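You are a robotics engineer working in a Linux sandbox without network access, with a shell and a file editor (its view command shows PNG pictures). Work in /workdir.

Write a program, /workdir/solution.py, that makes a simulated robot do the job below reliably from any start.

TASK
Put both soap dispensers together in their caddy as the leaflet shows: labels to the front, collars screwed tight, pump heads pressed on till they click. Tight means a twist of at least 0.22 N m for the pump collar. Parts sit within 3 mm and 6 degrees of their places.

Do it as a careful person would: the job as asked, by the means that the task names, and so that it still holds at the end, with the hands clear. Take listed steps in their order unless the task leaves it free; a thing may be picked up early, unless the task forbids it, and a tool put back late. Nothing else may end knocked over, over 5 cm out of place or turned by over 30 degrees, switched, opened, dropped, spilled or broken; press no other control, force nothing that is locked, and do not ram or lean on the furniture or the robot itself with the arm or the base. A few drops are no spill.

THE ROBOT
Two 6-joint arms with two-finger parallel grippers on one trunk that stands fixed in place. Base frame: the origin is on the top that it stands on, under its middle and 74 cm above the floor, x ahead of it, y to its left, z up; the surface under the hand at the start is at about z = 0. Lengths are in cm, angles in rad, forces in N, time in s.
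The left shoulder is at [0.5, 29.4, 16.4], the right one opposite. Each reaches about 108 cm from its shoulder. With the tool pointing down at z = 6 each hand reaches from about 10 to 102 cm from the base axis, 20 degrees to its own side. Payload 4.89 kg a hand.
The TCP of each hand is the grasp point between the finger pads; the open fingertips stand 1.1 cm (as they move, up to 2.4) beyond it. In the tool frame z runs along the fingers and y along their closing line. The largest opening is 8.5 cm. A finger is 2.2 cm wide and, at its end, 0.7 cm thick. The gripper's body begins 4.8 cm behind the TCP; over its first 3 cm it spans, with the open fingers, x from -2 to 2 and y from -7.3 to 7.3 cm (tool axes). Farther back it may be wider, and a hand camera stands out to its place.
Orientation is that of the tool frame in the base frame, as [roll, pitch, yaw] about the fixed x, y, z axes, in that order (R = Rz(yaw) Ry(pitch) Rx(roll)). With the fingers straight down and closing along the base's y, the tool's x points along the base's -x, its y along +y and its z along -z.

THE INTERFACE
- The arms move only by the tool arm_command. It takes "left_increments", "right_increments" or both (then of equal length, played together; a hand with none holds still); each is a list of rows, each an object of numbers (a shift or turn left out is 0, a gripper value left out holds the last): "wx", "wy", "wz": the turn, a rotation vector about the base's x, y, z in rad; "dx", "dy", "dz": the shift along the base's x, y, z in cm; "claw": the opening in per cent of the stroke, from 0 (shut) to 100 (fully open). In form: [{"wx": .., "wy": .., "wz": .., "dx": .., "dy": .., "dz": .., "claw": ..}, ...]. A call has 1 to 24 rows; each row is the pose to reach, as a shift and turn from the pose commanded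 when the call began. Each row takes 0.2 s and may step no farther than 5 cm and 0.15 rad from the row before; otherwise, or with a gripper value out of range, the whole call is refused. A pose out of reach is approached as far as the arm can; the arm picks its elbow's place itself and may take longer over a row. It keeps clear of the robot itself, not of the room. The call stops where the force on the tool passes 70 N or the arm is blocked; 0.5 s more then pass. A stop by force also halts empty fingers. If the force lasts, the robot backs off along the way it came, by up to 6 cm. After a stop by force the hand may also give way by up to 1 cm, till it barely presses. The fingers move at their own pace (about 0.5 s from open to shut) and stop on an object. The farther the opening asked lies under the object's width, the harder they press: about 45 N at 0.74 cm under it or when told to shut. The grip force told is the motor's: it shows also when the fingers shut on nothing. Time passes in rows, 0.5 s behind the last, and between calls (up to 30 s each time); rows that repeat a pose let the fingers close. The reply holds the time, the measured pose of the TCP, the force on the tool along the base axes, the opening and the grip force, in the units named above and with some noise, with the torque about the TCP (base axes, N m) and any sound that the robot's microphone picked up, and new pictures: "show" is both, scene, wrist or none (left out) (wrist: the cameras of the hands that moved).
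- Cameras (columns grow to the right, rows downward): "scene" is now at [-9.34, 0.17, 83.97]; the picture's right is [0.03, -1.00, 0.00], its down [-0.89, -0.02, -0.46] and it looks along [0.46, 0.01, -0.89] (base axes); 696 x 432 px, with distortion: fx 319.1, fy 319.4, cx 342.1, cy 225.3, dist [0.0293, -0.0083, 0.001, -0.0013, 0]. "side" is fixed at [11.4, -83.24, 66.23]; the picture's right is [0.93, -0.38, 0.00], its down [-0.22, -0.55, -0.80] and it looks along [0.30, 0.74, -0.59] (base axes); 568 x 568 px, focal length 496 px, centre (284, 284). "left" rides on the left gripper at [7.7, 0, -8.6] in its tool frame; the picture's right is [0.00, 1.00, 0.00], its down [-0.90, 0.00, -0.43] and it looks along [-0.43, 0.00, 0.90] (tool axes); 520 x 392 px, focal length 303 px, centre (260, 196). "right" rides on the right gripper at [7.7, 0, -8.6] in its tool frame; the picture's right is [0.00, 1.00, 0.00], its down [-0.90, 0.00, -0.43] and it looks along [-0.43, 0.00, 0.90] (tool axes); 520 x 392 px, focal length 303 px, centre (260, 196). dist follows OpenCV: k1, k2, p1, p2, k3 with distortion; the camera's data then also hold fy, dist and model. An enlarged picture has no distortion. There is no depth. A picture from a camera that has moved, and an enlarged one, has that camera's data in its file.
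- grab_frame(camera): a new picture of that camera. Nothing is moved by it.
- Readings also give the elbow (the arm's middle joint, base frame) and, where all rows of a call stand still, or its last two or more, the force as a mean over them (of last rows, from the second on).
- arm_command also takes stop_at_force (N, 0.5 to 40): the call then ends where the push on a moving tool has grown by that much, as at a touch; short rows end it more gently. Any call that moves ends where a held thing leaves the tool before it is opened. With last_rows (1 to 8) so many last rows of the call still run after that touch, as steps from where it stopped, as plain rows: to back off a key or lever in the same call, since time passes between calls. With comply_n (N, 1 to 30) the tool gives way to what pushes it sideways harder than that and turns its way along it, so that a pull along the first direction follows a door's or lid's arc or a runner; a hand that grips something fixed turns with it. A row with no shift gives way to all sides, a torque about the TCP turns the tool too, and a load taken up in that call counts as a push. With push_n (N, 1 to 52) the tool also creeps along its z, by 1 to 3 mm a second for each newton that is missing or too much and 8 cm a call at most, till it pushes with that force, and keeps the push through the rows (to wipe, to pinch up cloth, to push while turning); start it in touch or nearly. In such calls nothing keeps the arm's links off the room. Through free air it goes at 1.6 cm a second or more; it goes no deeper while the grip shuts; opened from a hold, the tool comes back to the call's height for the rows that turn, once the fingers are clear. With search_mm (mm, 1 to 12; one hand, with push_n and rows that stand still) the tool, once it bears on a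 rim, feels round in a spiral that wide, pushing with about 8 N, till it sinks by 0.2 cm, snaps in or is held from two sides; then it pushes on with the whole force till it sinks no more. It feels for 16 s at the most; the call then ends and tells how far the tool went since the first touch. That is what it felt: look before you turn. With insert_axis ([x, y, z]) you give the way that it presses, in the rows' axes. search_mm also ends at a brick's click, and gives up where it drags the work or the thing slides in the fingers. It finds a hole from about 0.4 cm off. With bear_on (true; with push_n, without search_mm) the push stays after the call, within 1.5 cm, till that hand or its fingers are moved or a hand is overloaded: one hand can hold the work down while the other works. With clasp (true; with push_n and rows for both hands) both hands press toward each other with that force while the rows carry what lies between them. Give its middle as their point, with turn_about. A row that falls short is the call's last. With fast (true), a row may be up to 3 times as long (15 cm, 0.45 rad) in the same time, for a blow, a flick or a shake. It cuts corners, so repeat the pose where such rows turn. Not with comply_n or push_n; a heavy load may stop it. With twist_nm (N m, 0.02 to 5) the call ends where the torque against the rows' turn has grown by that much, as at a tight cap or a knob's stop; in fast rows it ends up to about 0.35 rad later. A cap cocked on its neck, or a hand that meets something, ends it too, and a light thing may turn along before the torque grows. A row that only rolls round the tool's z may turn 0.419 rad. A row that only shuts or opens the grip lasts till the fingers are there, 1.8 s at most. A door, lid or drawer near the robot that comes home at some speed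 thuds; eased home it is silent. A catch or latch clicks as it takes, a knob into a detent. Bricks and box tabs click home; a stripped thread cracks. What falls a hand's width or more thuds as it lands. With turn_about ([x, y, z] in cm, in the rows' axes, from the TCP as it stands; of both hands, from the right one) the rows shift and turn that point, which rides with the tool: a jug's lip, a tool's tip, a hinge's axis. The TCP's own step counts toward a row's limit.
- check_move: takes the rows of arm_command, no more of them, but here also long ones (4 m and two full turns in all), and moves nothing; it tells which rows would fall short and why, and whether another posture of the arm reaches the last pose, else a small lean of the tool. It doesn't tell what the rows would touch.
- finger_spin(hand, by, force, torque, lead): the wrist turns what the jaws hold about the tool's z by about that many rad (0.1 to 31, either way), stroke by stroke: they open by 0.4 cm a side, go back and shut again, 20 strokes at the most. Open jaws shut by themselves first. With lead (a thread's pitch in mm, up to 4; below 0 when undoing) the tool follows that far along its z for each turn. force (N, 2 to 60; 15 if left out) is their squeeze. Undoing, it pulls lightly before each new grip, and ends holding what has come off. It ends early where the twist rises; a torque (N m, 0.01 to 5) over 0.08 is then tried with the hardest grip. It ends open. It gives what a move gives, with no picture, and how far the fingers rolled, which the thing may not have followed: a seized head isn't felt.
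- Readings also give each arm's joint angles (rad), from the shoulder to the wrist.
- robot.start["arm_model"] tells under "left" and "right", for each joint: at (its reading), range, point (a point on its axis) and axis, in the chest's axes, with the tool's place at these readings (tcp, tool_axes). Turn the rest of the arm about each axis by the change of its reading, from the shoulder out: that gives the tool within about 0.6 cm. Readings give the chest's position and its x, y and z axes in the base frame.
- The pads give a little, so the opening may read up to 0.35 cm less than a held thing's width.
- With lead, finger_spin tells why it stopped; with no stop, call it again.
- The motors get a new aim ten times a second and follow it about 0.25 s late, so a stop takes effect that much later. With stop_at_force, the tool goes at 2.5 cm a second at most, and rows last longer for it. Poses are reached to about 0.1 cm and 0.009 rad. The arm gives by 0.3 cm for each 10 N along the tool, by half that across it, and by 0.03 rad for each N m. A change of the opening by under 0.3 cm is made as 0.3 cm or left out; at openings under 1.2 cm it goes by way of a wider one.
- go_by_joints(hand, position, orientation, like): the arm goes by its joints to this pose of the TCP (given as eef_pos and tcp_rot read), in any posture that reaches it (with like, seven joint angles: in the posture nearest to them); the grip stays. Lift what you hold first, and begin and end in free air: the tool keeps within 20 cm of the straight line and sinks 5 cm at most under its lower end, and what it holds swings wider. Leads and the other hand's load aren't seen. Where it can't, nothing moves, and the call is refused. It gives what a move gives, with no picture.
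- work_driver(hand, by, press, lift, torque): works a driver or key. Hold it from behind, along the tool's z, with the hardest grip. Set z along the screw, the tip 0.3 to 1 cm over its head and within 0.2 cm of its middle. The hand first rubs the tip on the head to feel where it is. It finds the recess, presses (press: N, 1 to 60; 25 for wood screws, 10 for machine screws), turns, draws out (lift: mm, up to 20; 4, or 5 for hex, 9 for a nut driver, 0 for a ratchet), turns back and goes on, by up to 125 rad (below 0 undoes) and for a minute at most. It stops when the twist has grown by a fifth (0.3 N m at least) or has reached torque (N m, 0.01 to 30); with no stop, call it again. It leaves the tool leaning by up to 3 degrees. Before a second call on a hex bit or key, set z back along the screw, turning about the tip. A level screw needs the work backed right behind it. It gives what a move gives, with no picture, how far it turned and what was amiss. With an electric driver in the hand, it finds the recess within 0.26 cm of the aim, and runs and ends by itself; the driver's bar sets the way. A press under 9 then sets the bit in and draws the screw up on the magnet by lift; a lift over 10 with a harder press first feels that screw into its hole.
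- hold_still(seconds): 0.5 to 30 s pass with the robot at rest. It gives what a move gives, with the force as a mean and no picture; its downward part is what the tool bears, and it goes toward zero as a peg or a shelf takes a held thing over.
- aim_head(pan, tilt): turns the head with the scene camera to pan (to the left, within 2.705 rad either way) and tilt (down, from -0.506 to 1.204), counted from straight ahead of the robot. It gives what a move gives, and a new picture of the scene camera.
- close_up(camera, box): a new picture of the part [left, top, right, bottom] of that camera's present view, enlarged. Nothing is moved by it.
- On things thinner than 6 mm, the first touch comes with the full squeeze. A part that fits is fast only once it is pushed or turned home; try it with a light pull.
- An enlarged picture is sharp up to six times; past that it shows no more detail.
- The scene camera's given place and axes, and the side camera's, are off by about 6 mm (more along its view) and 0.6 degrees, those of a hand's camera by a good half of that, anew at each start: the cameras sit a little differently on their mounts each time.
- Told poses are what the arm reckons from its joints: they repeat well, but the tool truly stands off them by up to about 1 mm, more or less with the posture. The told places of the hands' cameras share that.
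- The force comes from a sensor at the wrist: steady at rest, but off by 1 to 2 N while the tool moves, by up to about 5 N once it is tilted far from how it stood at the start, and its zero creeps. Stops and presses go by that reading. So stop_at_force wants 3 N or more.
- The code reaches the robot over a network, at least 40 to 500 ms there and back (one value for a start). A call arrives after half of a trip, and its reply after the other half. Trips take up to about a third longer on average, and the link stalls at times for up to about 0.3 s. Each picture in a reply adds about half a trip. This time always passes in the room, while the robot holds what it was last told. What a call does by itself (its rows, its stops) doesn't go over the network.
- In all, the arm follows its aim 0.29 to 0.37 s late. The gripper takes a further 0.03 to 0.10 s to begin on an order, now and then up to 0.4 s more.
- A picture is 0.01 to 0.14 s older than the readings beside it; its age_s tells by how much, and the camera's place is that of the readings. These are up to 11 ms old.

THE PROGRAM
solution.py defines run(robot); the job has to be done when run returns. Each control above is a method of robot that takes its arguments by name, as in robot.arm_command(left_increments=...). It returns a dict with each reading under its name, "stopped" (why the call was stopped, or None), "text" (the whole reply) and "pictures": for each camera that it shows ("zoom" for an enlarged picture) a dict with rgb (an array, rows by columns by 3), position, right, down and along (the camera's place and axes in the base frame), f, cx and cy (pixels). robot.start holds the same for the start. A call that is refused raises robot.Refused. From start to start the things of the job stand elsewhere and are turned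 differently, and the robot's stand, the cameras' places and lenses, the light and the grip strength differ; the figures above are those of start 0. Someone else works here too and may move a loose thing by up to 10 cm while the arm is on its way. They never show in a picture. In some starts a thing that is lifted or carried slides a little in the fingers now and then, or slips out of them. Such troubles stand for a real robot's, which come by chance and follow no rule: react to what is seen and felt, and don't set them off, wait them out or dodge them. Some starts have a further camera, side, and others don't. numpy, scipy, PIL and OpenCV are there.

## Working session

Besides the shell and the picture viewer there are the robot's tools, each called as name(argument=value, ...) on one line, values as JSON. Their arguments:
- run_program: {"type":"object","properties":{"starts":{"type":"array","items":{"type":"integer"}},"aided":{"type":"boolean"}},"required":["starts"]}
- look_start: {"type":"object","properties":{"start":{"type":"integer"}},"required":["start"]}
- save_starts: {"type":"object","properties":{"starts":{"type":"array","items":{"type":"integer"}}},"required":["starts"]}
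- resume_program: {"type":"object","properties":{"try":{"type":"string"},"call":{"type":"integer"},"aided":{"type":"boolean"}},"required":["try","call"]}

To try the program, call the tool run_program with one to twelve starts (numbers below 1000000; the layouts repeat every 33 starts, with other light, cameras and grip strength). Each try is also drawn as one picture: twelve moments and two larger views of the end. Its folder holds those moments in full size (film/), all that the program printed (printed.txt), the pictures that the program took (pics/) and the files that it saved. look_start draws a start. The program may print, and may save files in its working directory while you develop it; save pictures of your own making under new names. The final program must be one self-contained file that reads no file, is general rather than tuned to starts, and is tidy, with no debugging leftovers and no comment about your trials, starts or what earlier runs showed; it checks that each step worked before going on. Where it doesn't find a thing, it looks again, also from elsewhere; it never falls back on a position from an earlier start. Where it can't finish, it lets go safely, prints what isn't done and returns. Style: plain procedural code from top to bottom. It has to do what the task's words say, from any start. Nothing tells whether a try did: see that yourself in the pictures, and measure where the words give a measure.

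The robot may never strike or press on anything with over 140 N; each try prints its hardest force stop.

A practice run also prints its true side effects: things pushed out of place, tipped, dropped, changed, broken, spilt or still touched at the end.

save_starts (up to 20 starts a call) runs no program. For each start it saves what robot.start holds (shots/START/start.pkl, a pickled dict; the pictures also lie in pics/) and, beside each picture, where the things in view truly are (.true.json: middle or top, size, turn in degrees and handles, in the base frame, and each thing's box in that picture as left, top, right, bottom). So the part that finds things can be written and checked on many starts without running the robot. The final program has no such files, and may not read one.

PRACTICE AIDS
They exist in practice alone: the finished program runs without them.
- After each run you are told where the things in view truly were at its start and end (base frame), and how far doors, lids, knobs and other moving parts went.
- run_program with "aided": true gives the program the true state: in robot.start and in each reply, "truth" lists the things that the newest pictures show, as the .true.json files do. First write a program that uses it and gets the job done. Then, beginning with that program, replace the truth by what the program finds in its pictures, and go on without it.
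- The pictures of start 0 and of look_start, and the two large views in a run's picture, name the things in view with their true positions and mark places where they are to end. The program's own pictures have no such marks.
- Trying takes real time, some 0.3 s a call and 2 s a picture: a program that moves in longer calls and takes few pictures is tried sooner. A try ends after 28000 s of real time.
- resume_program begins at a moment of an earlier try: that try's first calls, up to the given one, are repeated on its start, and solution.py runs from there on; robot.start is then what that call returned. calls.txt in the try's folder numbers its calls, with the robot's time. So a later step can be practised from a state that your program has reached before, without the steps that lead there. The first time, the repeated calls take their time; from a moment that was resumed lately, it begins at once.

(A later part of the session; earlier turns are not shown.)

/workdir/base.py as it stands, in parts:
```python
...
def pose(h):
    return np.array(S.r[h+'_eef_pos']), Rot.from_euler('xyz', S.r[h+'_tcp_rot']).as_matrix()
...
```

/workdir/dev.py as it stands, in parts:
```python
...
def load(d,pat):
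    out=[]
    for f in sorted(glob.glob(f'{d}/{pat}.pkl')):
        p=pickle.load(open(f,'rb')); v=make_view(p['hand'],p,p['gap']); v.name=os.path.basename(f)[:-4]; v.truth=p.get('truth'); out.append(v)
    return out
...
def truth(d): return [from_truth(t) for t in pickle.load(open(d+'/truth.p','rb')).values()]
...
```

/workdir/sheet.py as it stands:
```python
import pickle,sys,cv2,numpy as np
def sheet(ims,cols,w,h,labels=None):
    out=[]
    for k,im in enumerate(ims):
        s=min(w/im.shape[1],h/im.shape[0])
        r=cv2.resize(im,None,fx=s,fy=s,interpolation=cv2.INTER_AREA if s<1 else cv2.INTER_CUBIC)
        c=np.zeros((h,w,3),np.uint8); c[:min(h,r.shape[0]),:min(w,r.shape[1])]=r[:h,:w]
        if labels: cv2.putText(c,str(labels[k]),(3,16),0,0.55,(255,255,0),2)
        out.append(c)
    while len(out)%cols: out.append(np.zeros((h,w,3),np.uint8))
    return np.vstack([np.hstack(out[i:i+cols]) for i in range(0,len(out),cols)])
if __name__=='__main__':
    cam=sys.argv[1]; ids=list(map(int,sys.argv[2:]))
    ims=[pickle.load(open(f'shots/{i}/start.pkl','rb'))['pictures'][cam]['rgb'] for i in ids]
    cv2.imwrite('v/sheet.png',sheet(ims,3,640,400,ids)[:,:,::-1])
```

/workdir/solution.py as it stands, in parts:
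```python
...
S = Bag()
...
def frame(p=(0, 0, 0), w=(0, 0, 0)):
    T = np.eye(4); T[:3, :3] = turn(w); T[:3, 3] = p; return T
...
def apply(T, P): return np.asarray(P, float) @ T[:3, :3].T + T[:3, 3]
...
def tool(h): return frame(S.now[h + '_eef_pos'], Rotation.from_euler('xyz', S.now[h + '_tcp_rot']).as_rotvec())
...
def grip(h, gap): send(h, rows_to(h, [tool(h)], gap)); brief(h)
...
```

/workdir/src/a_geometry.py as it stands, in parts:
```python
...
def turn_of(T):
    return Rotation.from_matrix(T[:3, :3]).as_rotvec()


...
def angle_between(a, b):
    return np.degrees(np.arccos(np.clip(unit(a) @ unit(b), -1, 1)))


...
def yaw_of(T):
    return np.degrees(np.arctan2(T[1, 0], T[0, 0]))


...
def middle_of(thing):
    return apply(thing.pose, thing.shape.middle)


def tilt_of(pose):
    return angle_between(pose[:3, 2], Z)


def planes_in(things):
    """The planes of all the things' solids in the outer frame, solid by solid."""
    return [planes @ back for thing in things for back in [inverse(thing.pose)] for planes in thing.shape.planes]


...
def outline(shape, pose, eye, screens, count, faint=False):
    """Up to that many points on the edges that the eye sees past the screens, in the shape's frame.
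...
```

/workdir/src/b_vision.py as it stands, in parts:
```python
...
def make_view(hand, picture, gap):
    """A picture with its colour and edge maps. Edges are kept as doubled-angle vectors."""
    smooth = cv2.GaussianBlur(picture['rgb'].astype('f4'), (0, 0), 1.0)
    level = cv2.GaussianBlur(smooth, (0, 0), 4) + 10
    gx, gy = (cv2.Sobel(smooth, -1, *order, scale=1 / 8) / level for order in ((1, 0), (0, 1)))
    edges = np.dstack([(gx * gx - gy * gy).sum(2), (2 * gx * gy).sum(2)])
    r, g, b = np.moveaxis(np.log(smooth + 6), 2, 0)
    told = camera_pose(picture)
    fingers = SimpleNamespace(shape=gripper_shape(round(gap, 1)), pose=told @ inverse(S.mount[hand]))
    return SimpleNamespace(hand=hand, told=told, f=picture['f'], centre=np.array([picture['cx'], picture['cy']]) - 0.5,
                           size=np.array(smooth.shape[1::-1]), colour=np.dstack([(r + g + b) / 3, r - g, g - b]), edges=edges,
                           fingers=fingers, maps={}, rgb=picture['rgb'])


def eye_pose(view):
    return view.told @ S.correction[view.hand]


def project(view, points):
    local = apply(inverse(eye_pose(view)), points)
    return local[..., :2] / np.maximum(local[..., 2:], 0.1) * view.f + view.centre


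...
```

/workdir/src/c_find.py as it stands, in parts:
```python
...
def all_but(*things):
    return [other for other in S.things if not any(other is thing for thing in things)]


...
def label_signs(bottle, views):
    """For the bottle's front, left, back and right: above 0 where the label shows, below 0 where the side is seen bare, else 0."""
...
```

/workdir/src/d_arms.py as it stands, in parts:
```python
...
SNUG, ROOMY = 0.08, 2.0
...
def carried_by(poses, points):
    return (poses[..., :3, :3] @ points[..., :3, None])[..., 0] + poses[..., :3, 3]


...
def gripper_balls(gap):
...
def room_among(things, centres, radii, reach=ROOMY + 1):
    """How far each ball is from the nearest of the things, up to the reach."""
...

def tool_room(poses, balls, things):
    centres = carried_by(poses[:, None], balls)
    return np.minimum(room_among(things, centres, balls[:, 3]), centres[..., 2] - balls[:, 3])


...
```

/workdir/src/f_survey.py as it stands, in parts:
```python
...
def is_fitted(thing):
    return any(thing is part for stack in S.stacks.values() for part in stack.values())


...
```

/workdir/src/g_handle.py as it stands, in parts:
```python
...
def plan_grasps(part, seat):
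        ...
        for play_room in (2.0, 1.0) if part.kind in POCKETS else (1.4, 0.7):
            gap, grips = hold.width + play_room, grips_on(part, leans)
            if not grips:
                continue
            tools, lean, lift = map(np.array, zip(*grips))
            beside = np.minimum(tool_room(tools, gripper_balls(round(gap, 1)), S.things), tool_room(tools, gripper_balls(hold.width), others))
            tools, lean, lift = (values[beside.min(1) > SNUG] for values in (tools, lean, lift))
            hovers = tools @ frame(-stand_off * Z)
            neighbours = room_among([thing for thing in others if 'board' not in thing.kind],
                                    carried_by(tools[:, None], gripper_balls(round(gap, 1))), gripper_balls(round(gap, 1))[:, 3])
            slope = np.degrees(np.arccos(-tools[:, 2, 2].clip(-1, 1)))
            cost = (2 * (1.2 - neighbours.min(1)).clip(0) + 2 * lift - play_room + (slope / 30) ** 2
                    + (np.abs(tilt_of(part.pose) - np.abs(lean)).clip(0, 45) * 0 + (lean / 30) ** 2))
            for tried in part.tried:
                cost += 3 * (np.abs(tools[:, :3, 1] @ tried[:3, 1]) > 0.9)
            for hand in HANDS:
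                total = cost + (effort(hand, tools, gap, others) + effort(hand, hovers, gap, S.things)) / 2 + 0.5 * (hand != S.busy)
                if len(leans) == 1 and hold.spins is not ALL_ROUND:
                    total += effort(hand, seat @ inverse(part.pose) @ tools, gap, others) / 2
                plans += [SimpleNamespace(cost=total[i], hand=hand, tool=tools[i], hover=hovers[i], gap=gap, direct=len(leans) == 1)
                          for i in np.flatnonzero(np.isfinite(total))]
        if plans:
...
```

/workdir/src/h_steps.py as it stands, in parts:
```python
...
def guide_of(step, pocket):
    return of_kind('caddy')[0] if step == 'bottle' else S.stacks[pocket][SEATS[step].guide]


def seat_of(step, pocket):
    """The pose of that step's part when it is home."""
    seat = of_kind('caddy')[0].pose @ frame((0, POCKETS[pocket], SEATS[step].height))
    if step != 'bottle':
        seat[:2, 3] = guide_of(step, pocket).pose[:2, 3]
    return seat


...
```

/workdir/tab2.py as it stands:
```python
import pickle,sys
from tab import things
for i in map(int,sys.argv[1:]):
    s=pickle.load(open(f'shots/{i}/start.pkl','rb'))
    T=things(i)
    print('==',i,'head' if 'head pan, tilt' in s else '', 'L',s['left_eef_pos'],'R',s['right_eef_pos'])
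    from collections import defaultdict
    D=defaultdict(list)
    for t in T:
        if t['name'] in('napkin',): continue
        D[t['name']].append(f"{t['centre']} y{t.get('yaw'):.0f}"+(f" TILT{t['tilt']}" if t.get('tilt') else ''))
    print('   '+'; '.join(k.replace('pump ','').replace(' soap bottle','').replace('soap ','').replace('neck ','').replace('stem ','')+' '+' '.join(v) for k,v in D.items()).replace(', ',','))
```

```bash
cd /workdir && cat > src/z_dev.py <<'E'


# ================================================================ development only
import sys, os, time, pickle, traceback, builtins, re
np.set_printoptions(precision=2, suppress=True, linewidth=200)
D = SimpleNamespace(n=0, truth={}, shots=0, log=open('log.txt', 'w', buffering=1), t0=time.process_time())
RESUME = None
NAMES = {'soap caddy': 'caddy', 'hand soap bottle': 'amber bottle', 'dish soap bottle': 'green bottle', 'neck seal': 'seal', 'pump insert': 'insert',
         'pump collar': 'collar', 'stem sleeve': 'sleeve', 'pump head': 'head', 'linen basket': 'basket', 'leaflet': 'leaflet',
         'bottle board': 'bottle board', 'pump board': 'pump board'}
def log(*a): builtins.print(*a, file=D.log)
def print(*a):
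    log('##', *a)
    if 'is fitted' not in str(a): builtins.print(*a)
def chain():
    f, out = sys._getframe(2), []
    while f and f.f_code.co_name not in ('persist', '_run'):
        if not f.f_code.co_name.startswith(('<', '_')) and f.f_code.co_name not in ('play', 'follow'): out.append(f.f_code.co_name)
        f = f.f_back
    return '<'.join(out[:4])
class Proxy:
    def __init__(self, robot): self.r, self.start, self.Refused = robot, robot.start, robot.Refused
    def __getattr__(self, name):
        def _call(**k):
            D.n += 1
            try: r = getattr(self.r, name)(**k)
            except self.r.Refused as e:
                log(D.n, 'REFUSED', name, chain(), e); raise
            hand = k.get('hand') or k.get('camera') or ('left' if 'left_increments' in k else 'right')
            opts = {a: b for a, b in k.items() if 'increments' not in a and a not in ('hand', 'camera', 'box')}
            if r.get('truth') and r.get('pictures'): D.truth = r['truth']
            if hand + '_eef_pos' in r:
                T = frame(r[hand + '_eef_pos'], Rotation.from_euler('xyz', r[hand + '_tcp_rot']).as_rotvec())
                extra = [l for l in r['text'].split('\n') if not re.match(r'(clock|left_|right_|chest|head pan|stopped)', l)]
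                log(f"{D.n} {r['clock']:.0f}s {hand[0].upper()} {chain()} n{len(k.get(hand + '_increments', []))} {opts or ''} p{T[:3, 3]} tilt{angle_between(T[:3, 2], -Z):.0f} "
                    f"yaw{(yaw_of(T)) % 360 - 180:.0f} gap{r[hand + '_finger_gap']:.2f} g{r[hand + '_grip_force']:.0f} F{np.array(r[hand + '_contact_force']).round(1)}",
                    ('STOP ' + r['stopped']) if r.get('stopped') else '', ' | '.join(extra)[:400])
            else: log(D.n, hand[0].upper(), name, chain())
            return r
        return _call
def true_of(thing):
    c = [t for t in (D.truth.values() if isinstance(D.truth, dict) else D.truth) if NAMES.get(t['name']) == thing.kind]
    if not c: return ''
    t = min(c, key=lambda t: np.linalg.norm(middle_of(thing) - t['centre']))
    m = apply(thing.pose, (0, 0, thing.shape.middle[2])) if thing.kind == 'head' and 0 else middle_of(thing)
    return f" err{m - t['centre']} truetilt{t.get('tilt') or 0} dyaw{(yaw_of(thing.pose) - t['yaw'] + 90 + 180) % 360 - 180:.0f}"
def told(thing): return f"{thing.kind} {thing.score:.2f} at{thing.pose[:3, 3]} tilt{tilt_of(thing.pose):.1f} yaw{yaw_of(thing.pose):.0f}" + true_of(thing)
def shot(view, things, name):
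    im = (255 * (view.rgb / 255.) ** 0.7).astype('u1').copy()
    for t in things:
        e = outline(t.shape, t.pose, eye_pose(view)[:3, 3], planes_in([view.fingers, *all_but(t)]), 200, True)
        for u, v in project(view, apply(t.pose, e.point)):
            if 0 <= u < im.shape[1] - 1 and 0 <= v < im.shape[0] - 1: im[int(round(v)), int(round(u))] = (0, 255, 0)
    os.makedirs('d', exist_ok=True)
    cv2.imwrite(f'd/{D.n:04d}_{name}.jpg', im[::-1, ::-1, ::-1], [cv2.IMWRITE_JPEG_QUALITY, 88])
def after(name):
    def _deco(post):
        old = globals()[name]
        def _new(*a, **k):
            try:
                out = old(*a, **k)
            except Setback:
                post(None, *a, **k); raise
            post(out, *a, **k)
            return out
        globals()[name] = _new
    return _deco
_make_view = make_view
def make_view(hand, picture, gap):
    v = _make_view(hand, picture, gap); v.rgb = picture['rgb']; D.view = v
    os.makedirs('k', exist_ok=True)
    keep = {k: picture[k] for k in ('position', 'right', 'down', 'along', 'f', 'cx', 'cy')}
    pickle.dump(dict(keep, jpg=cv2.imencode('.png', picture['rgb'])[1], hand=hand, gap=gap, truth=D.truth, why=chain(), mount=S.mount, correction=dict(S.correction),
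                     things=[(t.kind, t.pose.copy(), t.score, is_fitted(t), t is S.held) for t in S.things]), open(f'k/{D.n:04d}.pkl', 'wb'))
    return v
@after('survey')
def _(out):
    for t in S.things + S.spares:
        if t.shape.point.size: log('   ', 'spare' if any(t is s for s in S.spares) else '', told(t))
    log('    cpu', round(time.process_time() - D.t0), 'corr', {h: np.r_[c[:3, 3], np.degrees(turn_of(c))] for h, c in S.correction.items()})
    for i, v in enumerate(S.views): shot(v, [t for t in S.things if t.shape.point.size], f'survey{i}')
@after('recognise')
def _(out, part, views): log('    recognise', told(part)); shot(views[-1], [part], 'rec_' + part.kind[:5])
@after('face_label')
def _(out, bottle, views): log('    label', out, label_signs(bottle, views), told(bottle))
@after('check_grip')
def _(out):
    p = S.held
    if p: log('    grip', p.grip[:3, 3], 'axis', p.grip[:3, 2], told(p)); shot(D.view, [p], 'grip_' + p.kind[:5])
@after('sight_guide')
def _(out, hand, step, pocket): log('    guide', told(guide_of(step, pocket))); shot(D.view, [guide_of(step, pocket)], 'guide_' + step)
@after('is_home')
def _(out, part, step, pocket): log('    home', out, (part.pose - seat_of(step, pocket))[:3, 3], told(part)); shot(D.view, [part], 'home_' + step)
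@after('plan_grasps')
def _(out, part, seat):
    if out: log('    plan', len(out), f'{out[0].hand} cost{out[0].cost:.1f} gap{out[0].gap:.1f} direct{out[0].direct} p{out[0].tool[:3, 3]} z{out[0].tool[:3, 2]} y{out[0].tool[:3, 1]}')
_persist = persist
def persist(action, *a):
    log('=====', action.__name__, *a, 'call', D.n, 'cpu', round(time.process_time() - D.t0))
    os.makedirs('st', exist_ok=True)
    pickle.dump({k: v for k, v in vars(S).items() if k not in ('robot', 'views', 'reply')} | {'start': {k: v for k, v in S.robot.start.items()}}, open(f'st/{D.n:04d}.pkl', 'wb'))
    return _persist(action, *a)
_run, _begin = run, begin
def begin(robot):
    if 'arm_model' in robot.start: return _begin(robot)
    saved = pickle.load(open(RESUME, 'rb')); now = robot.start; robot.start = saved.pop('start')
    vars(S).update(saved); S.robot, S.reply, S.views = robot, now, []
    D.n = int(os.path.basename(RESUME)[:4])
    for t in S.things + S.spares: t.shape = SHAPES[t.kind]
def run(robot):
    try: _run(Proxy(robot))
    except Exception: log(traceback.format_exc()); builtins.print(traceback.format_exc()[-600:])
    log('cpu', round(time.process_time() - D.t0))
E
cat > mk.sh <<'E'
#!/bin/bash
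# mk.sh [final | resume-pickle]
cd /workdir
if [ "$1" = final ]; then cat src/[a-y]_*.py > solution.py
else cat src/[a-z]_*.py > solution.py; [ -n "$1" ] && sed -i "s#^RESUME = None#RESUME = '/workdir/$1'#" solution.py; fi
python -m py_compile solution.py && wc -l solution.py
E
chmod +x mk.sh; sed -i "s/maps={}, rgb=picture\['rgb'\])/maps={})/" src/b_vision.py
python - <<'E'
p='/workdir/dev.py'; s=open(p).read()
s=s.replace("v.name=os.path","v.rgb=p['rgb']; v.name=os.path")
open(p,'w').write(s)
E
python - <<'E'
import pickle
p=pickle.load(open('/workdir/runs/013_start132/c_head_10_0.pkl','rb')); print({k:(v if k!='rgb' else 0) for k,v in p.items()})
s=pickle.load(open('/workdir/shots/1/start.pkl','rb')); print(s['text'][:1500]); print(s.keys())
E
./mk.sh; python tab2.py 3 7 10; df -h /workdir | tail -1
```

```text
{'position': array([ 26.9 , -20.44,  30.62]), 'right': array([0.0033, 1.    , 0.001 ]), 'down': array([ 0.9035, -0.0035,  0.4286]), 'along': array([ 4.286e-01, -6.000e-04, -9.035e-01]), 'f': 1268.9, 'cx': 264.2, 'cy': 428.7, 'age_s': 0.032, 'rgb': 0, 'hand': 'right', 'tool': array([[-9.99994639e-01,  2.59583269e-03, -1.99586022e-03,
         3.45800000e+01],
       [ 2.59264550e-03,  9.99995363e-01,  1.59783286e-03,
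        -2.04500000e+01],
       [ 1.99999867e-03,  1.59264973e-03, -9.99996732e-01,
         2.20200000e+01],
       [ 0.00000000e+00,  0.00000000e+00,  0.00000000e+00,
         1.00000000e+00]]), 'gap': 3.52, 'q': array([ 0.26 , -0.353,  2.183,  1.829,  1.569,  0.264]), 'truth': [{'name': 'soap caddy', 'centre': [31.6, -1.8, 1.8], 'size': [18.0, 8.8, 3.6], 'yaw': -76.0, 'tilt': 0, 'foot_top_z': [0.0, 3.6]}, {'name': 'hand soap bottle', 'centre': [26.4, 8.6, 5.3], 'size': [5.4, 5.4, 11.3], 'yaw': 103.0, 'tilt': 56, 'foot_top_z': [-0.1, 10.7]}, {'name': 'neck seal', 'centre': [30.4, 34.0, 1.4], 'size': [2.7, 2.7, 0.8], 'yaw': -135.0, 'tilt': 0, 'foot_top_z': [1.0, 1.8]}, {'name': 'pump insert', 'centre': [43.5, -20.5, 8.1], 'size': [2.6, 2.6, 13.4], 'yaw': -90.0, 'tilt': 0, 'foot_top_z': [1.4, 14.8]}, {'name': 'stem sleeve', 'centre': [17.2, 4.9, 0.6], 'size': [1.4, 1.4, 1.2], 'yaw': -58.0, 'tilt': 0, 'foot_top_z': [0.0, 1.2]}, {'name': 'dish soap bottle', 'centre': [43.7, 41.1, 6.1], 'size': [5.4, 5.4, 11.3], 'yaw': -130.0, 'tilt': 12, 'foot_top_z': [0.0, 12.1]}, {'name': 'neck seal', 'centre': [26.9, 24.2, 1.4], 'size': [2.7, 2.7, 0.8], 'yaw': 69.0, 'tilt': 0, 'foot_top_z': [1.0, 1.8]}, {'name': 'pump insert', 'centre': [43.5, -29.5, 8.1], 'size': [2.6, 2.6, 13.4], 'yaw': -90.0, 'tilt': 0, 'foot_top_z': [1.4, 14.8]}, {'name': 'stem sleeve', 'centre': [20.7, -25.7, 0.6], 'size': [1.4, 1.4, 1.2], 'yaw': 8.0, 'tilt': 0, 'foot_top_z': [0.0, 1.2]}, {'name': 'pump collar', 'centre': [28.0, -17.0, 2.0], 'size': [3.5, 3.5, 2.0], 'yaw': -90.0, 'tilt': 0, 'foot_top_z': [1.0, 3.0]}, {'name': 'pump head', 'centre': [34.6, -20.5, 2.1], 'size': [2.6, 5.3, 2.2], 'yaw': -90.0, 'tilt': 0, 'foot_top_z': [1.0, 3.2]}, {'name': 'pump collar', 'centre': [28.0, -33.0, 2.0], 'size': [3.5, 3.5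, 2.0], 'yaw': -90.0, 'tilt': 0, 'foot_top_z': [1.0, 3.0]}, {'name': 'pump head', 'centre': [34.6, -29.5, 2.1], 'size': [2.6, 5.3, 2.2], 'yaw': -90.0, 'tilt': 0, 'foot_top_z': [1.0, 3.2]}, {'name': 'pump board', 'centre': [36.0, -25.0, 5.7], 'size': [22.0, 22.0, 11.4], 'yaw': -90.0, 'tilt': 0, 'foot_top_z': [0.0, 11.4]}, {'name': 'leaflet', 'centre': [58.3, 0.0, 13.3], 'size': [42.0, 19.3, 26.5], 'yaw': -93.0, 'tilt': 0, 'foot_top_z': [0.0, 26.5]}, {'name': 'napkin', 'centre': [37.2, -53.3, 2.7], 'corners': [[25.3, -47.5, 3.1], [28.8, -66.4, 2.0], [45.0, -59.4, 2.5], [40.7, -44.6, 5.2]], 'top_z': 6.8, 'own_corners': [[41.1, -53.1, 0.6], [45.0, -59.4, 2.5], [28.7, -66.2, 0.7], [29.4, -41.4, 4.4]], 'lies_open': 0.36}]}
clock: 0.0
left_eef_pos: [56.47, 19.92, 28.53]
left_tcp_rot: [-3.142, 0.0, 3.141]
left_contact_force: [0.0, 0.0, 0.0]
left_torque: [0.0, 0.0, 0.0]
left_finger_gap: 8.52
left_grip_force: 0.0
left_joint angles: [0.166, 0.11, 0.0, 1.613, 1.723, 1.571, 0.166]
left_elbow: [10.52, 40.5, 58.58]
right_eef_pos: [62.07, -24.96, 31.64]
right_tcp_rot: [3.142, 0.0, -3.141]
right_contact_force: [0.0, 0.0, 0.0]
right_torque: [0.0, 0.0, 0.0]
right_finger_gap: 8.52
right_grip_force: 0.0
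right_joint angles: [0.065, 0.188, 0.0, 1.442, 1.63, 1.571, 0.063]
right_elbow: [13.91, -40.79, 58.19]
chest position: [-0.01, -0.0, 16.39]
chest axes: [[1.0, 0.0, 0.0], [0.0, 1.0, 0.0], [0.0, 0.0, 1.0]]
dict_keys(['stopped', 'text', 'clock', 'left_eef_pos', 'left_tcp_rot', 'left_contact_force', 'left_torque', 'left_finger_gap', 'left_grip_force', 'left_joint angles', 'left_elbow', 'right_eef_pos', 'right_tcp_rot', 'right_contact_force', 'right_torque', 'right_finger_gap', 'right_grip_force', 'right_joint angles', 'right_elbow', 'chest position', 'chest axes', 'pictures', 'arm_model'])
1559 solution.py
== 3  L [56.72, 25.83, 35.93] R [52.15, -20.63, 31.37]
   dish [33.0,32.6,6.7] y76; hand [19.9,40.8,5.7] y-94; leaflet [58.0,13.6,13.3] y-91; seal [22.8,7.6,0.4] y170 [23.3,22.6,0.4] y36; board [34.8,-9.9,5.7] y-91; collar [26.7,-17.7,2.0] y-91 [27.0,-1.7,2.0] y-91; head [33.4,-14.4,2.1] y-91 [33.6,-5.4,2.1] y-91; insert [42.2,-14.6,8.1] y-91 [42.5,-5.6,8.1] y-91; caddy [35.5,14.4,1.8] y-102; sleeve [24.2,17.1,0.6] y-30 [26.3,-25.5,0.6] y177
== 7  L [62.6, 34.31, 33.94] R [55.79, -22.47, 33.71]
   dish [42.9,46.1,5.7] y137; hand [22.8,16.1,5.7] y125; leaflet [58.1,10.6,13.3] y-89; seal [20.2,25.8,0.4] y103 [39.9,36.3,1.4] y-15; board [36.0,-15.0,5.7] y-90; collar [28.0,-23.0,2.0] y-90 [28.0,-7.0,2.0] y-90; head [34.6,-19.5,2.1] y-90 [35.0,-11.6,2.1] y98; insert [43.5,-19.5,8.1] y-90 [43.5,-10.5,8.1] y-90; caddy [36.3,10.5,1.8] y-74; sleeve [22.1,-7.1,0.6] y-106 [23.0,5.9,0.6] y-84
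== 10  L [64.13, 8.89, 27.74] R [46.98, -38.3, 29.74]
   dish [32.2,14.3,6.7] y-120; hand [15.4,17.7,5.7] y-144; leaflet [53.7,-7.4,13.3] y-92; seal [26.0,37.9,0.4] y-98 [29.1,22.4,1.4] y-69; board [31.0,-30.0,5.7] y-90; collar [22.3,-20.5,2.0] y-100 [23.0,-38.0,2.0] y-90; head [29.7,-34.5,2.1] y-90 [29.7,-25.5,2.1] y-90; insert [38.5,-34.5,8.1] y-90 [38.5,-25.5,8.1] y-90; caddy [28.5,-4.4,1.8] y-79; sleeve [15.8,-13.2,0.6] y83 [39.5,-15.0,0.6] y7
/dev/vda        252G  2.3G   79G   3% /
```

run_program(starts=[7], aided=true)

```text
start 7: the program ran to its end; ended at 106 s after 41 calls; force stops 0; side effects: none; picture: runs/014_start7/film.png
truly, at the start (base frame, cm): soap caddy middle [36.3, 10.5, 1.8], turned -74.0 degrees; hand soap bottle middle [22.8, 16.1, 5.7], turned 125.0 degrees; neck seal middle [39.9, 36.3, 1.4], turned -15.0 degrees; pump insert middle [43.5, -10.5, 8.1], turned -90.0 degrees; stem sleeve middle [22.1, -7.1, 0.6], turned -106.0 degrees; dish soap bottle middle [42.9, 46.1, 5.7], turned 137.0 degrees; neck seal middle [20.2, 25.8, 0.4], turned 103.0 degrees; pump insert middle [43.5, -19.5, 8.1], turned -90.0 degrees; stem sleeve middle [23.0, 5.9, 0.6], turned -84.0 degrees; pump collar middle [28.0, -7.0, 2.0], turned -90.0 degrees; pump head middle [35.0, -11.6, 2.1], turned 98.0 degrees; pump collar middle [28.0, -23.0, 2.0], turned -90.0 degrees; pump head middle [34.6, -19.5, 2.1], turned -90.0 degrees; leaflet middle [58.1, 10.6, 13.3], turned -89.0 degrees; pump board middle [36.0, -15.0, 5.7], turned -90.0 degrees; napkin middle [37.2, -43.3, 2.7], its own corners [[41.1, -43.1, 0.6], [45.0, -49.4, 2.5], [28.7, -56.2, 0.7], [29.4, -31.4, 4.4]], 36% lying open
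truly, at the end (base frame, cm): soap caddy middle [36.3, 10.5, 1.8], turned -74.0 degrees; hand soap bottle middle [22.8, 16.1, 5.7], turned 125.0 degrees; neck seal middle [39.9, 36.3, 1.4], turned -15.0 degrees; pump insert middle [43.5, -10.5, 8.1], turned -90.0 degrees; stem sleeve middle [22.1, -7.1, 0.6], turned -106.0 degrees; dish soap bottle middle [42.9, 46.1, 5.7], turned 137.0 degrees; neck seal middle [20.2, 25.8, 0.4], turned 103.0 degrees; pump insert middle [43.5, -19.5, 8.1], turned -90.0 degrees; stem sleeve middle [23.0, 5.9, 0.6], turned -84.0 degrees; pump collar middle [28.0, -7.0, 2.0], turned -90.0 degrees; pump head middle [35.0, -11.6, 2.1], turned 98.0 degrees; pump collar middle [28.0, -23.0, 2.0], turned -90.0 degrees; pump head middle [34.6, -19.5, 2.1], turned -90.0 degrees; bottle board middle [35.3, 32.6, 0.7], turned -92.0 degrees; leaflet middle [58.1, 10.6, 13.3], turned -89.0 degrees; napkin middle [37.2, -43.3, 2.7], its own corners [[41.1, -43.1, 0.6], [45.0, -49.4, 2.5], [28.7, -56.2, 0.7], [29.4, -31.4, 4.4]], 36% lying open
y", line 1377, in install
    if not pick_up(next_part(kind, seat_of(step, pocket)), seat_of(step, pocket)):
           ~~~~~~~^^^^^^^^^^^^^^^^^^^^^^^^^^^^^^^^^^^^^^^^^^^^^^^^^^^^^^^^^^^^^^^
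  File "solution.py", line 1176, in pick_up
    plans = plan_grasps(part, seat)
  File "solution.py", line 1507, in _new
    out = old(*a, **k)
  File "solution.py", line 1140, in plan_grasps
    beside = np.minimum(tool_room(tools, gripper_balls(round(gap, 1)), S.things), tool_room(tools, gripper_balls(hold.width), others))
ValueError: operands could not be broadcast together with shapes (4,101) (4,105)
```

```bash
cd /workdir && cut -c1-260 runs/014_start7/log.txt | head -90
```

```text
===== _new call 0 cpu 0
1 3s R park<travel<overview<survey n9  p[ 42.02 -48.    42.03] tilt0 yaw-0 gap8.51 g0 F[ 0.1  0.  -0.2]  right joints allow a turn about the tool's z of: [3.491, -2.443]
2 5s L travel<overview<survey n8  p[48.24 26.6  35.42] tilt46 yaw19 gap8.51 g0 F[-0.8  1.4 -1.2]  left joints allow a turn about the tool's z of: [3.316, -2.618]
3 L grab_frame look<overview<survey
4 8s L travel<overview<survey n6  p[32.82 18.43 35.05] tilt37 yaw11 gap8.51 g0 F[-0.9  0.7 -0.5]  left joints allow a turn about the tool's z of: [3.491, -2.443]
5 L grab_frame look<overview<survey
6 11s L travel<overview<survey n5  p[40.88  4.39 34.77] tilt28 yaw2 gap8.51 g0 F[-1.2  0.9 -0.1]  left joints allow a turn about the tool's z of: [3.491, -2.618]
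7 L grab_frame look<overview<survey
8 15s L travel<calibrate<survey n5  p[35.75 10.62 32.06] tilt0 yaw0 gap8.51 g0 F[-0.8 -0.2  0.1]  left joints allow a turn about the tool's z of: [3.491, -2.443]
9 L close_up look<calibrate<survey
10 17s L travel<calibrate<survey n4  p[35.7   1.66 25.92] tilt0 yaw0 gap8.51 g0 F[-0.6  0.2  0.6]  left joints allow a turn about the tool's z of: [3.665, -2.269]
11 L close_up look<calibrate<survey
12 20s L travel<calibrate<survey n4  p[35.71 10.63 22.03] tilt0 yaw-0 gap8.51 g0 F[-0.4 -0.2  0.6]  left joints allow a turn about the tool's z of: [3.491, -2.443]
13 L close_up look<calibrate<survey
14 24s L travel<calibrate<survey n14  p[35.75 10.63 21.99] tilt0 yaw90 gap8.51 g0 F[-1.1  0.   0.4]  left joints allow a turn about the tool's z of: [5.061, -0.873]
15 L close_up look<calibrate<survey
16 30s L travel<calibrate<survey n20  p[35.74 10.63 22.02] tilt0 yaw-49 gap8.51 g0 F[-0.5 -0.4  0.2]  left joints allow a turn about the tool's z of: [2.618, -3.316]
17 32s L travel<calibrate<survey n7  p[35.72 10.73 22.  ] tilt0 yaw-90 gap8.51 g0 F[-0.7  0.2  0. ]  left joints allow a turn about the tool's z of: [1.92, -4.014]
18 L close_up look<calibrate<survey
19 37s L park<travel<overview<survey n16  p[53.97 27.98 45.99] tilt0 yaw0 gap8.51 g0 F[-0.8 -0.4 -0.2]  left joints allow a turn about the tool's z of: [2.967, -2.967]
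20 41s R travel<overview<survey n11  p[ 35.23 -12.04  34.95] tilt25 yaw-0 gap8.51 g0 F[ 0.8 -0.8 -0.6]  right joints allow a turn about the tool's z of: [2.618, -3.316]
21 R grab_frame look<overview<survey
22 44s R travel<overview<survey n6  p[ 44.52 -27.    34.75] tilt29 yaw0 gap8.51 g0 F[ 0.7 -1.2 -0.7]  right joints allow a turn about the tool's z of: [2.967, -2.967]
23 R grab_frame look<overview<survey
24 46s R travel<overview<survey n6  p[ 45.23 -44.01  34.93] tilt25 yaw-0 gap8.51 g0 F[ 0.6 -1.2 -0.3]  right joints allow a turn about the tool's z of: [3.316, -2.793]
25 R grab_frame look<overview<survey
26 51s R travel<calibrate<survey n16  p[36.21 10.48 32.02] tilt0 yaw0 gap8.51 g0 F[ 0.3  0.  -0.2]  right joints allow a turn about the tool's z of: [2.094, -3.84]
27 R close_up look<calibrate<survey
28 54s R travel<calibrate<survey n4  p[36.18  1.48 25.99] tilt0 yaw-0 gap8.51 g0 F[-0.1  0.1  0. ]  right joints allow a turn about the tool's z of: [2.269, -3.665]
29 R close_up look<calibrate<survey
30 56s R travel<calibrate<survey n4  p[36.1  10.48 22.  ] tilt0 yaw0 gap8.51 g0 F[ 0.1 -0.2  0.1]  right joints allow a turn about the tool's z of: [2.094, -3.84]
31 R close_up look<calibrate<survey
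32 60s R travel<calibrate<survey n14  p[36.2  10.51 22.02] tilt0 yaw90 gap8.51 g0 F[-0.3  0.   0. ]  right joints allow a turn about the tool's z of: [3.665, -2.269]
33 R close_up look<calibrate<survey
34 66s R travel<calibrate<survey n20  p[36.2  10.42 21.99] tilt0 yaw-48 gap8.51 g0 F[-0.2  0.  -0.3]  right joints allow a turn about the tool's z of: [1.396, -4.712]
35 68s R travel<calibrate<survey n7  p[36.2  10.42 21.97] tilt0 yaw-90 gap8.51 g0 F[ 0.1 -0.4 -0.3]  right joints allow a turn about the tool's z of: [0.524, -5.411]
36 R close_up look<calibrate<survey
     caddy 0.58 at[36.21 10.48 -0.  ] tilt0.0 yaw-164 err[-0.09 -0.02 -0.  ] truetilt0 dyaw0
     pump board 0.59 at[ 35.97 -15.    -0.  ] tilt0.0 yaw-180 err[-0.03  0.   -0.  ] truetilt0 dyaw0
     bottle board 0.69 at[35.29 32.59 -0.  ] tilt0.0 yaw178 err[-0.01 -0.01 -0.2 ] truetilt0 dyaw0
     leaflet 0.43 at[58.09 10.54  0.  ] tilt0.0 yaw-179 err[-0.01 -0.06 -0.05] truetilt0 dyaw0
     basket 0.28 at[ 36.97 -45.22  -0.  ] tilt0.0 yaw-180
     green bottle 0.39 at[42.89 46.33  0.  ] tilt0.0 yaw46 err[-0.01  0.23 -0.05] truetilt0 dyaw-1
     amber bottle 0.39 at[22.82 16.15 -0.  ] tilt0.0 yaw36 err[ 0.02  0.05 -0.05] truetilt0 dyaw1
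     insert 0.41 at[ 43.47 -19.47   1.4 ] tilt0.0 yaw179 err[-0.03  0.03 -0.  ] truetilt0 dyaw-1
     insert 0.36 at[ 43.45 -10.48   1.4 ] tilt0.0 yaw-180 err[-0.05  0.02 -0.  ] truetilt0 dyaw0
     head 0.36 at[ 36.02 -19.56   1.  ] tilt0.0 yaw-180 err[ 0.09 -0.06 -0.  ] truetilt0 dyaw0
     head 0.34 at[ 33.72 -11.9    1.  ] tilt0.0 yaw9 err[ 0.03 -0.09 -0.  ] truetilt0 dyaw1
     collar 0.46 at[27.97 -7.03  1.  ] tilt0.0 yaw-1 err[-0.03 -0.03 -0.  ] truetilt0 dyaw179
     collar 0.37 at[ 28.   -23.05   1.  ] tilt0.0 yaw-2 err[ 0.   -0.05 -0.  ] truetilt0 dyaw178
     seal 0.52 at[39.9  36.36  1.  ] tilt0.0 yaw0 err[0.   0.06 0.  ] truetilt0 dyaw105
     seal 0.51 at[20.14 25.86 -0.  ] tilt0.0 yaw-0 err[-0.06  0.06 -0.  ] truetilt0 dyaw-13
     sleeve 0.39 at[22.05 -7.13 -0.  ] tilt0.0 yaw-0 err[-0.05 -0.03 -0.  ] truetilt0 dyaw-164
     sleeve 0.37 at[22.92  5.95 -0.  ] tilt0.0 yaw1 err[-0.08  0.05 -0.  ] truetilt0 dyaw175
    spare head 0.14 at[39.86 35.96  1.  ] tilt0.0 yaw11 err[ 6.16 47.82 -0.  ] truetilt0 dyaw3
    spare seal 0.21 at[21.91 -7.05  0.  ] tilt0.0 yaw1 err[  1.71 -32.85   0.  ] truetilt0 dyaw-12
    spare seal 0.16 at[22.82  5.89  0.  ] tilt0.0 yaw0 err[  2.62 -19.91   0.  ] truetilt0 dyaw-13
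    cpu 26 corr {'left': array([-0.11,  0.15, -0.54, -0.32,  0.19, -0.26]), 'right': array([-0.04,  0.17, -0.44,  0.24, -0.1 ,  0.27])}
===== install bottle amber bottle call 36 cpu 27
37 97s R park<travel<reach_one<inspect n18  p[ 42.   -47.97  42.09] tilt0 yaw-0 gap8.51 g0 F[ 0.3 -0.3  0.3]  right joints allow a turn about the tool's z of: [3.491, -2.443]
38 100s L travel<reach_one<inspect<pick_up n11  p[26.11 30.18 22.54] tilt46 yaw-17 gap8.51 g0 F[ 0.6  0.2 -1. ]  left joints allow a turn about the tool's z of: [2.269, -3.84]
39 L close_up look<inspect<pick_up<install
40 106s L travel<reach_one<inspect<pick_up n17  p[32.19 19.4  25.47] tilt35 yaw101 gap8.51 g0 F[-0.9  0.9 -0.7]  left joints allow a turn about the tool's z of: [4.538, -1.396]
41 L close_up look<inspect<pick_up<install
    recognise amber bottle 0.49 at[22.76 16.12  0.  ] tilt0.0 yaw35 err[-0.04  0.02 -0.05] truetilt0 dyaw-0
    label True [ 2.35 -2.5   0.    0.  ] amber bottle 0.49 at[22.76 16.12  0.  ] tilt0.0 yaw35 err[-0.04  0.02 -0.05] truetilt0 dyaw-0
Traceback (most recent call last):
  File "solution.py", line 1557, in run
    try: _run(Proxy(robot))
         ~~~~^^^^^^^^^^^^^^
  File "solution.py", line 1438, in run
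    while jobs and persist(install, *jobs[0]):
                   ~~~~~~~^^^^^^^^^^^^^^^^^^^
  File "solution.py", line 1548, in persist
    return _persist(action, *a)
  File "solution.py", line 1410, in persist
    action(*arguments)
    ~~~~~~^^^^^^^^^^^^
  File "solution.py", line 1377, in install
    if not pick_up(next_part(kind, seat_of(step, pocket)), seat_of(step, pocket)):
           ~~~~~~~^^^^^^^^^^^^^^^^^^^^^^^^^^^^^^^^^^^^^^^^^^^^^^^^^^^^^^^^^^^^^^^
  File "solution.py", line 1176, in pick_up
    plans = plan_grasps(part, seat)
  File "solution.py", line 1507, in _new
    out = old(*a, **k)
  File "solution.py", line 1140, in plan_grasps
    beside = np.minimum(tool_room(tools, gripper_balls(round(gap, 1)), S.things), tool_room(tools, gripper_balls(hold.width), others))
ValueError: operands could not be broadcast together with shapes (4,101) (4,105) 

cpu 28
```

```bash
cd /workdir && python - <<'E'
p='src/g_handle.py'; s=open(p).read()
s=s.replace("""            beside = np.minimum(tool_room(tools, gripper_balls(round(gap, 1)), S.things), tool_room(tools, gripper_balls(hold.width), others))
            tools, lean, lift = (values[beside.min(1) > SNUG] for values in (tools, lean, lift))
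""","""            free = (tool_room(tools, gap, S.things) > SNUG) & (tool_room(tools, hold.width, others) > SNUG)
            tools, lean, lift = tools[free], lean[free], lift[free]
            if not free.any():
                continue
""")
s=s.replace("""            neighbours = room_among([thing for thing in others if 'board' not in thing.kind],
                                    carried_by(tools[:, None], gripper_balls(round(gap, 1))), gripper_balls(round(gap, 1))[:, 3])
""","""            neighbours = tool_room(tools, gap, [thing for thing in others if 'board' not in thing.kind], floor=-9)
""")
s=s.replace("""            cost = (2 * (1.2 - neighbours.min(1)).clip(0) + 2 * lift - play_room + (slope / 30) ** 2
                    + (np.abs(tilt_of(part.pose) - np.abs(lean)).clip(0, 45) * 0 + (lean / 30) ** 2))
""","""            cost = 2 * (1.2 - neighbours).clip(0) + 2 * lift - play_room + (slope / 30) ** 2 + (lean / 30) ** 2
""")
open(p,'w').write(s)
p='src/d_arms.py'; s=open(p).read()
s=s.replace("""def tool_room(poses, balls, things):
    centres = carried_by(poses[:, None], balls)
    return np.minimum(room_among(things, centres, balls[:, 3]), centres[..., 2] - balls[:, 3])
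""","""def tool_room(poses, gap, things, floor=0):
    \"\"\"For each tool pose, how far the gripper is from the things and the floor.\"\"\"
    balls = gripper_balls(round(gap, 1))
    centres = carried_by(poses[:, None], balls)
    return np.minimum(room_among(things, centres, balls[:, 3]), centres[..., 2] - balls[:, 3] - floor).min(1)
""")
open(p,'w').write(s)
p='src/z_dev.py'; s=open(p).read()
s=s.replace("r'(clock|left_|right_|chest|head pan|stopped)'","r'(clock|left_|right_|chest|head pan|stopped|left joints allow|right joints allow|$)'")
s=s.replace("        globals()[name] = _new","        _new.__name__ = name\n        globals()[name] = _new")
open(p,'w').write(s)
E
ls runs/014_start7/st; ./mk.sh runs/014_start7/st/0036.pkl
```

```text
0000.pkl
0036.pkl
1562 solution.py
```

resume_program(try="014_start7", call=36, aided=true)

```text
start 7: the program ran to its end; ended at 69 s after 0 calls; force stops 0; side effects: none; picture: runs/015_start7/film.png
truly, at the start (base frame, cm): soap caddy middle [36.3, 10.5, 1.8], turned -74.0 degrees; hand soap bottle middle [22.8, 16.1, 5.7], turned 125.0 degrees; neck seal middle [39.9, 36.3, 1.4], turned -15.0 degrees; pump insert middle [43.5, -10.5, 8.1], turned -90.0 degrees; stem sleeve middle [22.1, -7.1, 0.6], turned -106.0 degrees; dish soap bottle middle [42.9, 46.1, 5.7], turned 137.0 degrees; neck seal middle [20.2, 25.8, 0.4], turned 103.0 degrees; pump insert middle [43.5, -19.5, 8.1], turned -90.0 degrees; stem sleeve middle [23.0, 5.9, 0.6], turned -84.0 degrees; pump collar middle [28.0, -7.0, 2.0], turned -90.0 degrees; pump head middle [35.0, -11.6, 2.1], turned 98.0 degrees; pump collar middle [28.0, -23.0, 2.0], turned -90.0 degrees; pump head middle [34.6, -19.5, 2.1], turned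 -90.0 degrees; leaflet middle [58.1, 10.6, 13.3], turned -89.0 degrees; pump board middle [36.0, -15.0, 5.7], turned -90.0 degrees; napkin middle [37.2, -43.3, 2.7], its own corners [[41.1, -43.1, 0.6], [45.0, -49.4, 2.5], [28.7, -56.2, 0.7], [29.4, -31.4, 4.4]], 36% lying open
truly, at the end (base frame, cm): soap caddy middle [36.3, 10.5, 1.8], turned -74.0 degrees; hand soap bottle middle [22.8, 16.1, 5.7], turned 125.0 degrees; neck seal middle [39.9, 36.3, 1.4], turned -15.0 degrees; pump insert middle [43.5, -10.5, 8.1], turned -90.0 degrees; stem sleeve middle [22.1, -7.1, 0.6], turned -106.0 degrees; dish soap bottle middle [42.9, 46.1, 5.7], turned 137.0 degrees; neck seal middle [20.2, 25.8, 0.4], turned 103.0 degrees; pump insert middle [43.5, -19.5, 8.1], turned -90.0 degrees; stem sleeve middle [23.0, 5.9, 0.6], turned -84.0 degrees; pump collar middle [28.0, -7.0, 2.0], turned -90.0 degrees; pump head middle [35.0, -11.6, 2.1], turned 98.0 degrees; pump collar middle [28.0, -23.0, 2.0], turned -90.0 degrees; pump head middle [34.6, -19.5, 2.1], turned -90.0 degrees; leaflet middle [58.1, 10.6, 13.3], turned -89.0 degrees; bottle board middle [35.3, 32.6, 0.7], turned -92.0 degrees; pump board middle [36.0, -15.0, 5.7], turned -90.0 degrees
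cent call last):
  File "solution.py", line 1560, in run
    try: _run(Proxy(robot))
         ~~~~^^^^^^^^^^^^^^
  File "solution.py", line 1434, in run
    begin(robot)
    ~~~~~^^^^^^^
  File "solution.py", line 1554, in begin
    if 'arm_model' in robot.start: return _begin(robot)
                                          ~~~~~~^^^^^^^
  File "solution.py", line 1426, in begin
    S.mount = {hand: inverse(tool_pose(hand)) @ camera_pose(robot.start['pictures'][hand]) for hand in HANDS}
                                                            ~~~~~~~~~~~~~~~~~~~~~~~^^^^^^
KeyError: 'left'
```

```bash
cd /workdir && python - <<'E'
p='src/z_dev.py'; s=open(p).read()
s=s.replace("if 'arm_model' in robot.start: return _begin(robot)","if not RESUME: return _begin(robot)")
s=s.replace("now = robot.start; robot.start = saved.pop('start')","now = robot.start if 'left_eef_pos' in robot.start else saved['last']; saved.pop('last', 0); robot.start = saved.pop('start')")
s=s.replace("| {'start': {k: v for k, v in S.robot.start.items()}}","| {'start': dict(S.robot.start), 'last': dict(S.reply)}")
open(p,'w').write(s)
E
./mk.sh
```

```text
1562 solution.py
```

run_program(starts=[7], aided=true)

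```text
start 7: the program ran to its end; ended at 850 s after 266 calls; force stops 0; side effects: none; picture: runs/016_start7/film.png
truly, at the start (base frame, cm): soap caddy middle [36.3, 10.5, 1.8], turned -74.0 degrees; hand soap bottle middle [22.8, 16.1, 5.7], turned 125.0 degrees; neck seal middle [39.9, 36.3, 1.4], turned -15.0 degrees; pump insert middle [43.5, -10.5, 8.1], turned -90.0 degrees; stem sleeve middle [22.1, -7.1, 0.6], turned -106.0 degrees; dish soap bottle middle [42.9, 46.1, 5.7], turned 137.0 degrees; neck seal middle [20.2, 25.8, 0.4], turned 103.0 degrees; pump insert middle [43.5, -19.5, 8.1], turned -90.0 degrees; stem sleeve middle [23.0, 5.9, 0.6], turned -84.0 degrees; pump collar middle [28.0, -7.0, 2.0], turned -90.0 degrees; pump head middle [35.0, -11.6, 2.1], turned 98.0 degrees; pump collar middle [28.0, -23.0, 2.0], turned -90.0 degrees; pump head middle [34.6, -19.5, 2.1], turned -90.0 degrees; leaflet middle [58.1, 10.6, 13.3], turned -89.0 degrees; pump board middle [36.0, -15.0, 5.7], turned -90.0 degrees; napkin middle [37.2, -43.3, 2.7], its own corners [[41.1, -43.1, 0.6], [45.0, -49.4, 2.5], [28.7, -56.2, 0.7], [29.4, -31.4, 4.4]], 36% lying open
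truly, at the end (base frame, cm): soap caddy middle [33.7, 10.1, 1.8], turned -85.0 degrees; hand soap bottle middle [33.5, 14.7, 6.5], turned -85.0 degrees; neck seal middle [39.9, 36.3, 1.4], turned -15.0 degrees; pump insert middle [43.5, -10.5, 8.1], turned -90.0 degrees; stem sleeve middle [22.1, -7.1, 0.6], turned -106.0 degrees; dish soap bottle middle [21.6, 15.4, 5.7], turned -60.0 degrees; neck seal middle [20.2, 25.8, 0.4], turned 103.0 degrees; pump insert middle [43.5, -19.5, 8.1], turned -90.0 degrees; stem sleeve middle [23.0, 5.9, 0.6], turned -84.0 degrees; pump collar middle [28.0, -7.0, 2.0], turned -90.0 degrees; pump head middle [35.0, -11.6, 2.1], turned 98.0 degrees; pump collar middle [28.0, -23.0, 2.0], turned -90.0 degrees; pump head middle [34.6, -19.5, 2.1], turned -90.0 degrees; napkin middle [37.2, -43.3, 2.7], its own corners [[41.1, -43.1, 0.6], [45.0, -49.4, 2.5], [28.7, -56.2, 0.7], [29.4, -31.4, 4.4]], 36% lying open; linen basket middle [37.0, -45.5, 3.3], turned -90.0 degrees; bottle board middle [35.3, 32.6, 0.7], turned -92.0 degrees
247 s: the caddy is not where it was
393 s: the green bottle does not go onto its seat
483 s: the green bottle does not go onto its seat
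570 s: the green bottle does not go onto its seat
648 s: the green bottle does not go onto its seat
737 s: the green bottle does not go onto its seat
826 s: the green bottle does not go onto its seat
832 s: the left arm was held up
Not done: bottle of the green bottle, seal of the amber bottle, seal of the green bottle, insert of the amber bottle, insert of the green bottle, collar of the amber bottle, collar of the green bottle, sleeve of the amber bottle, sleeve of the green bottle, head of the amber bottle, head of the green bottle
```

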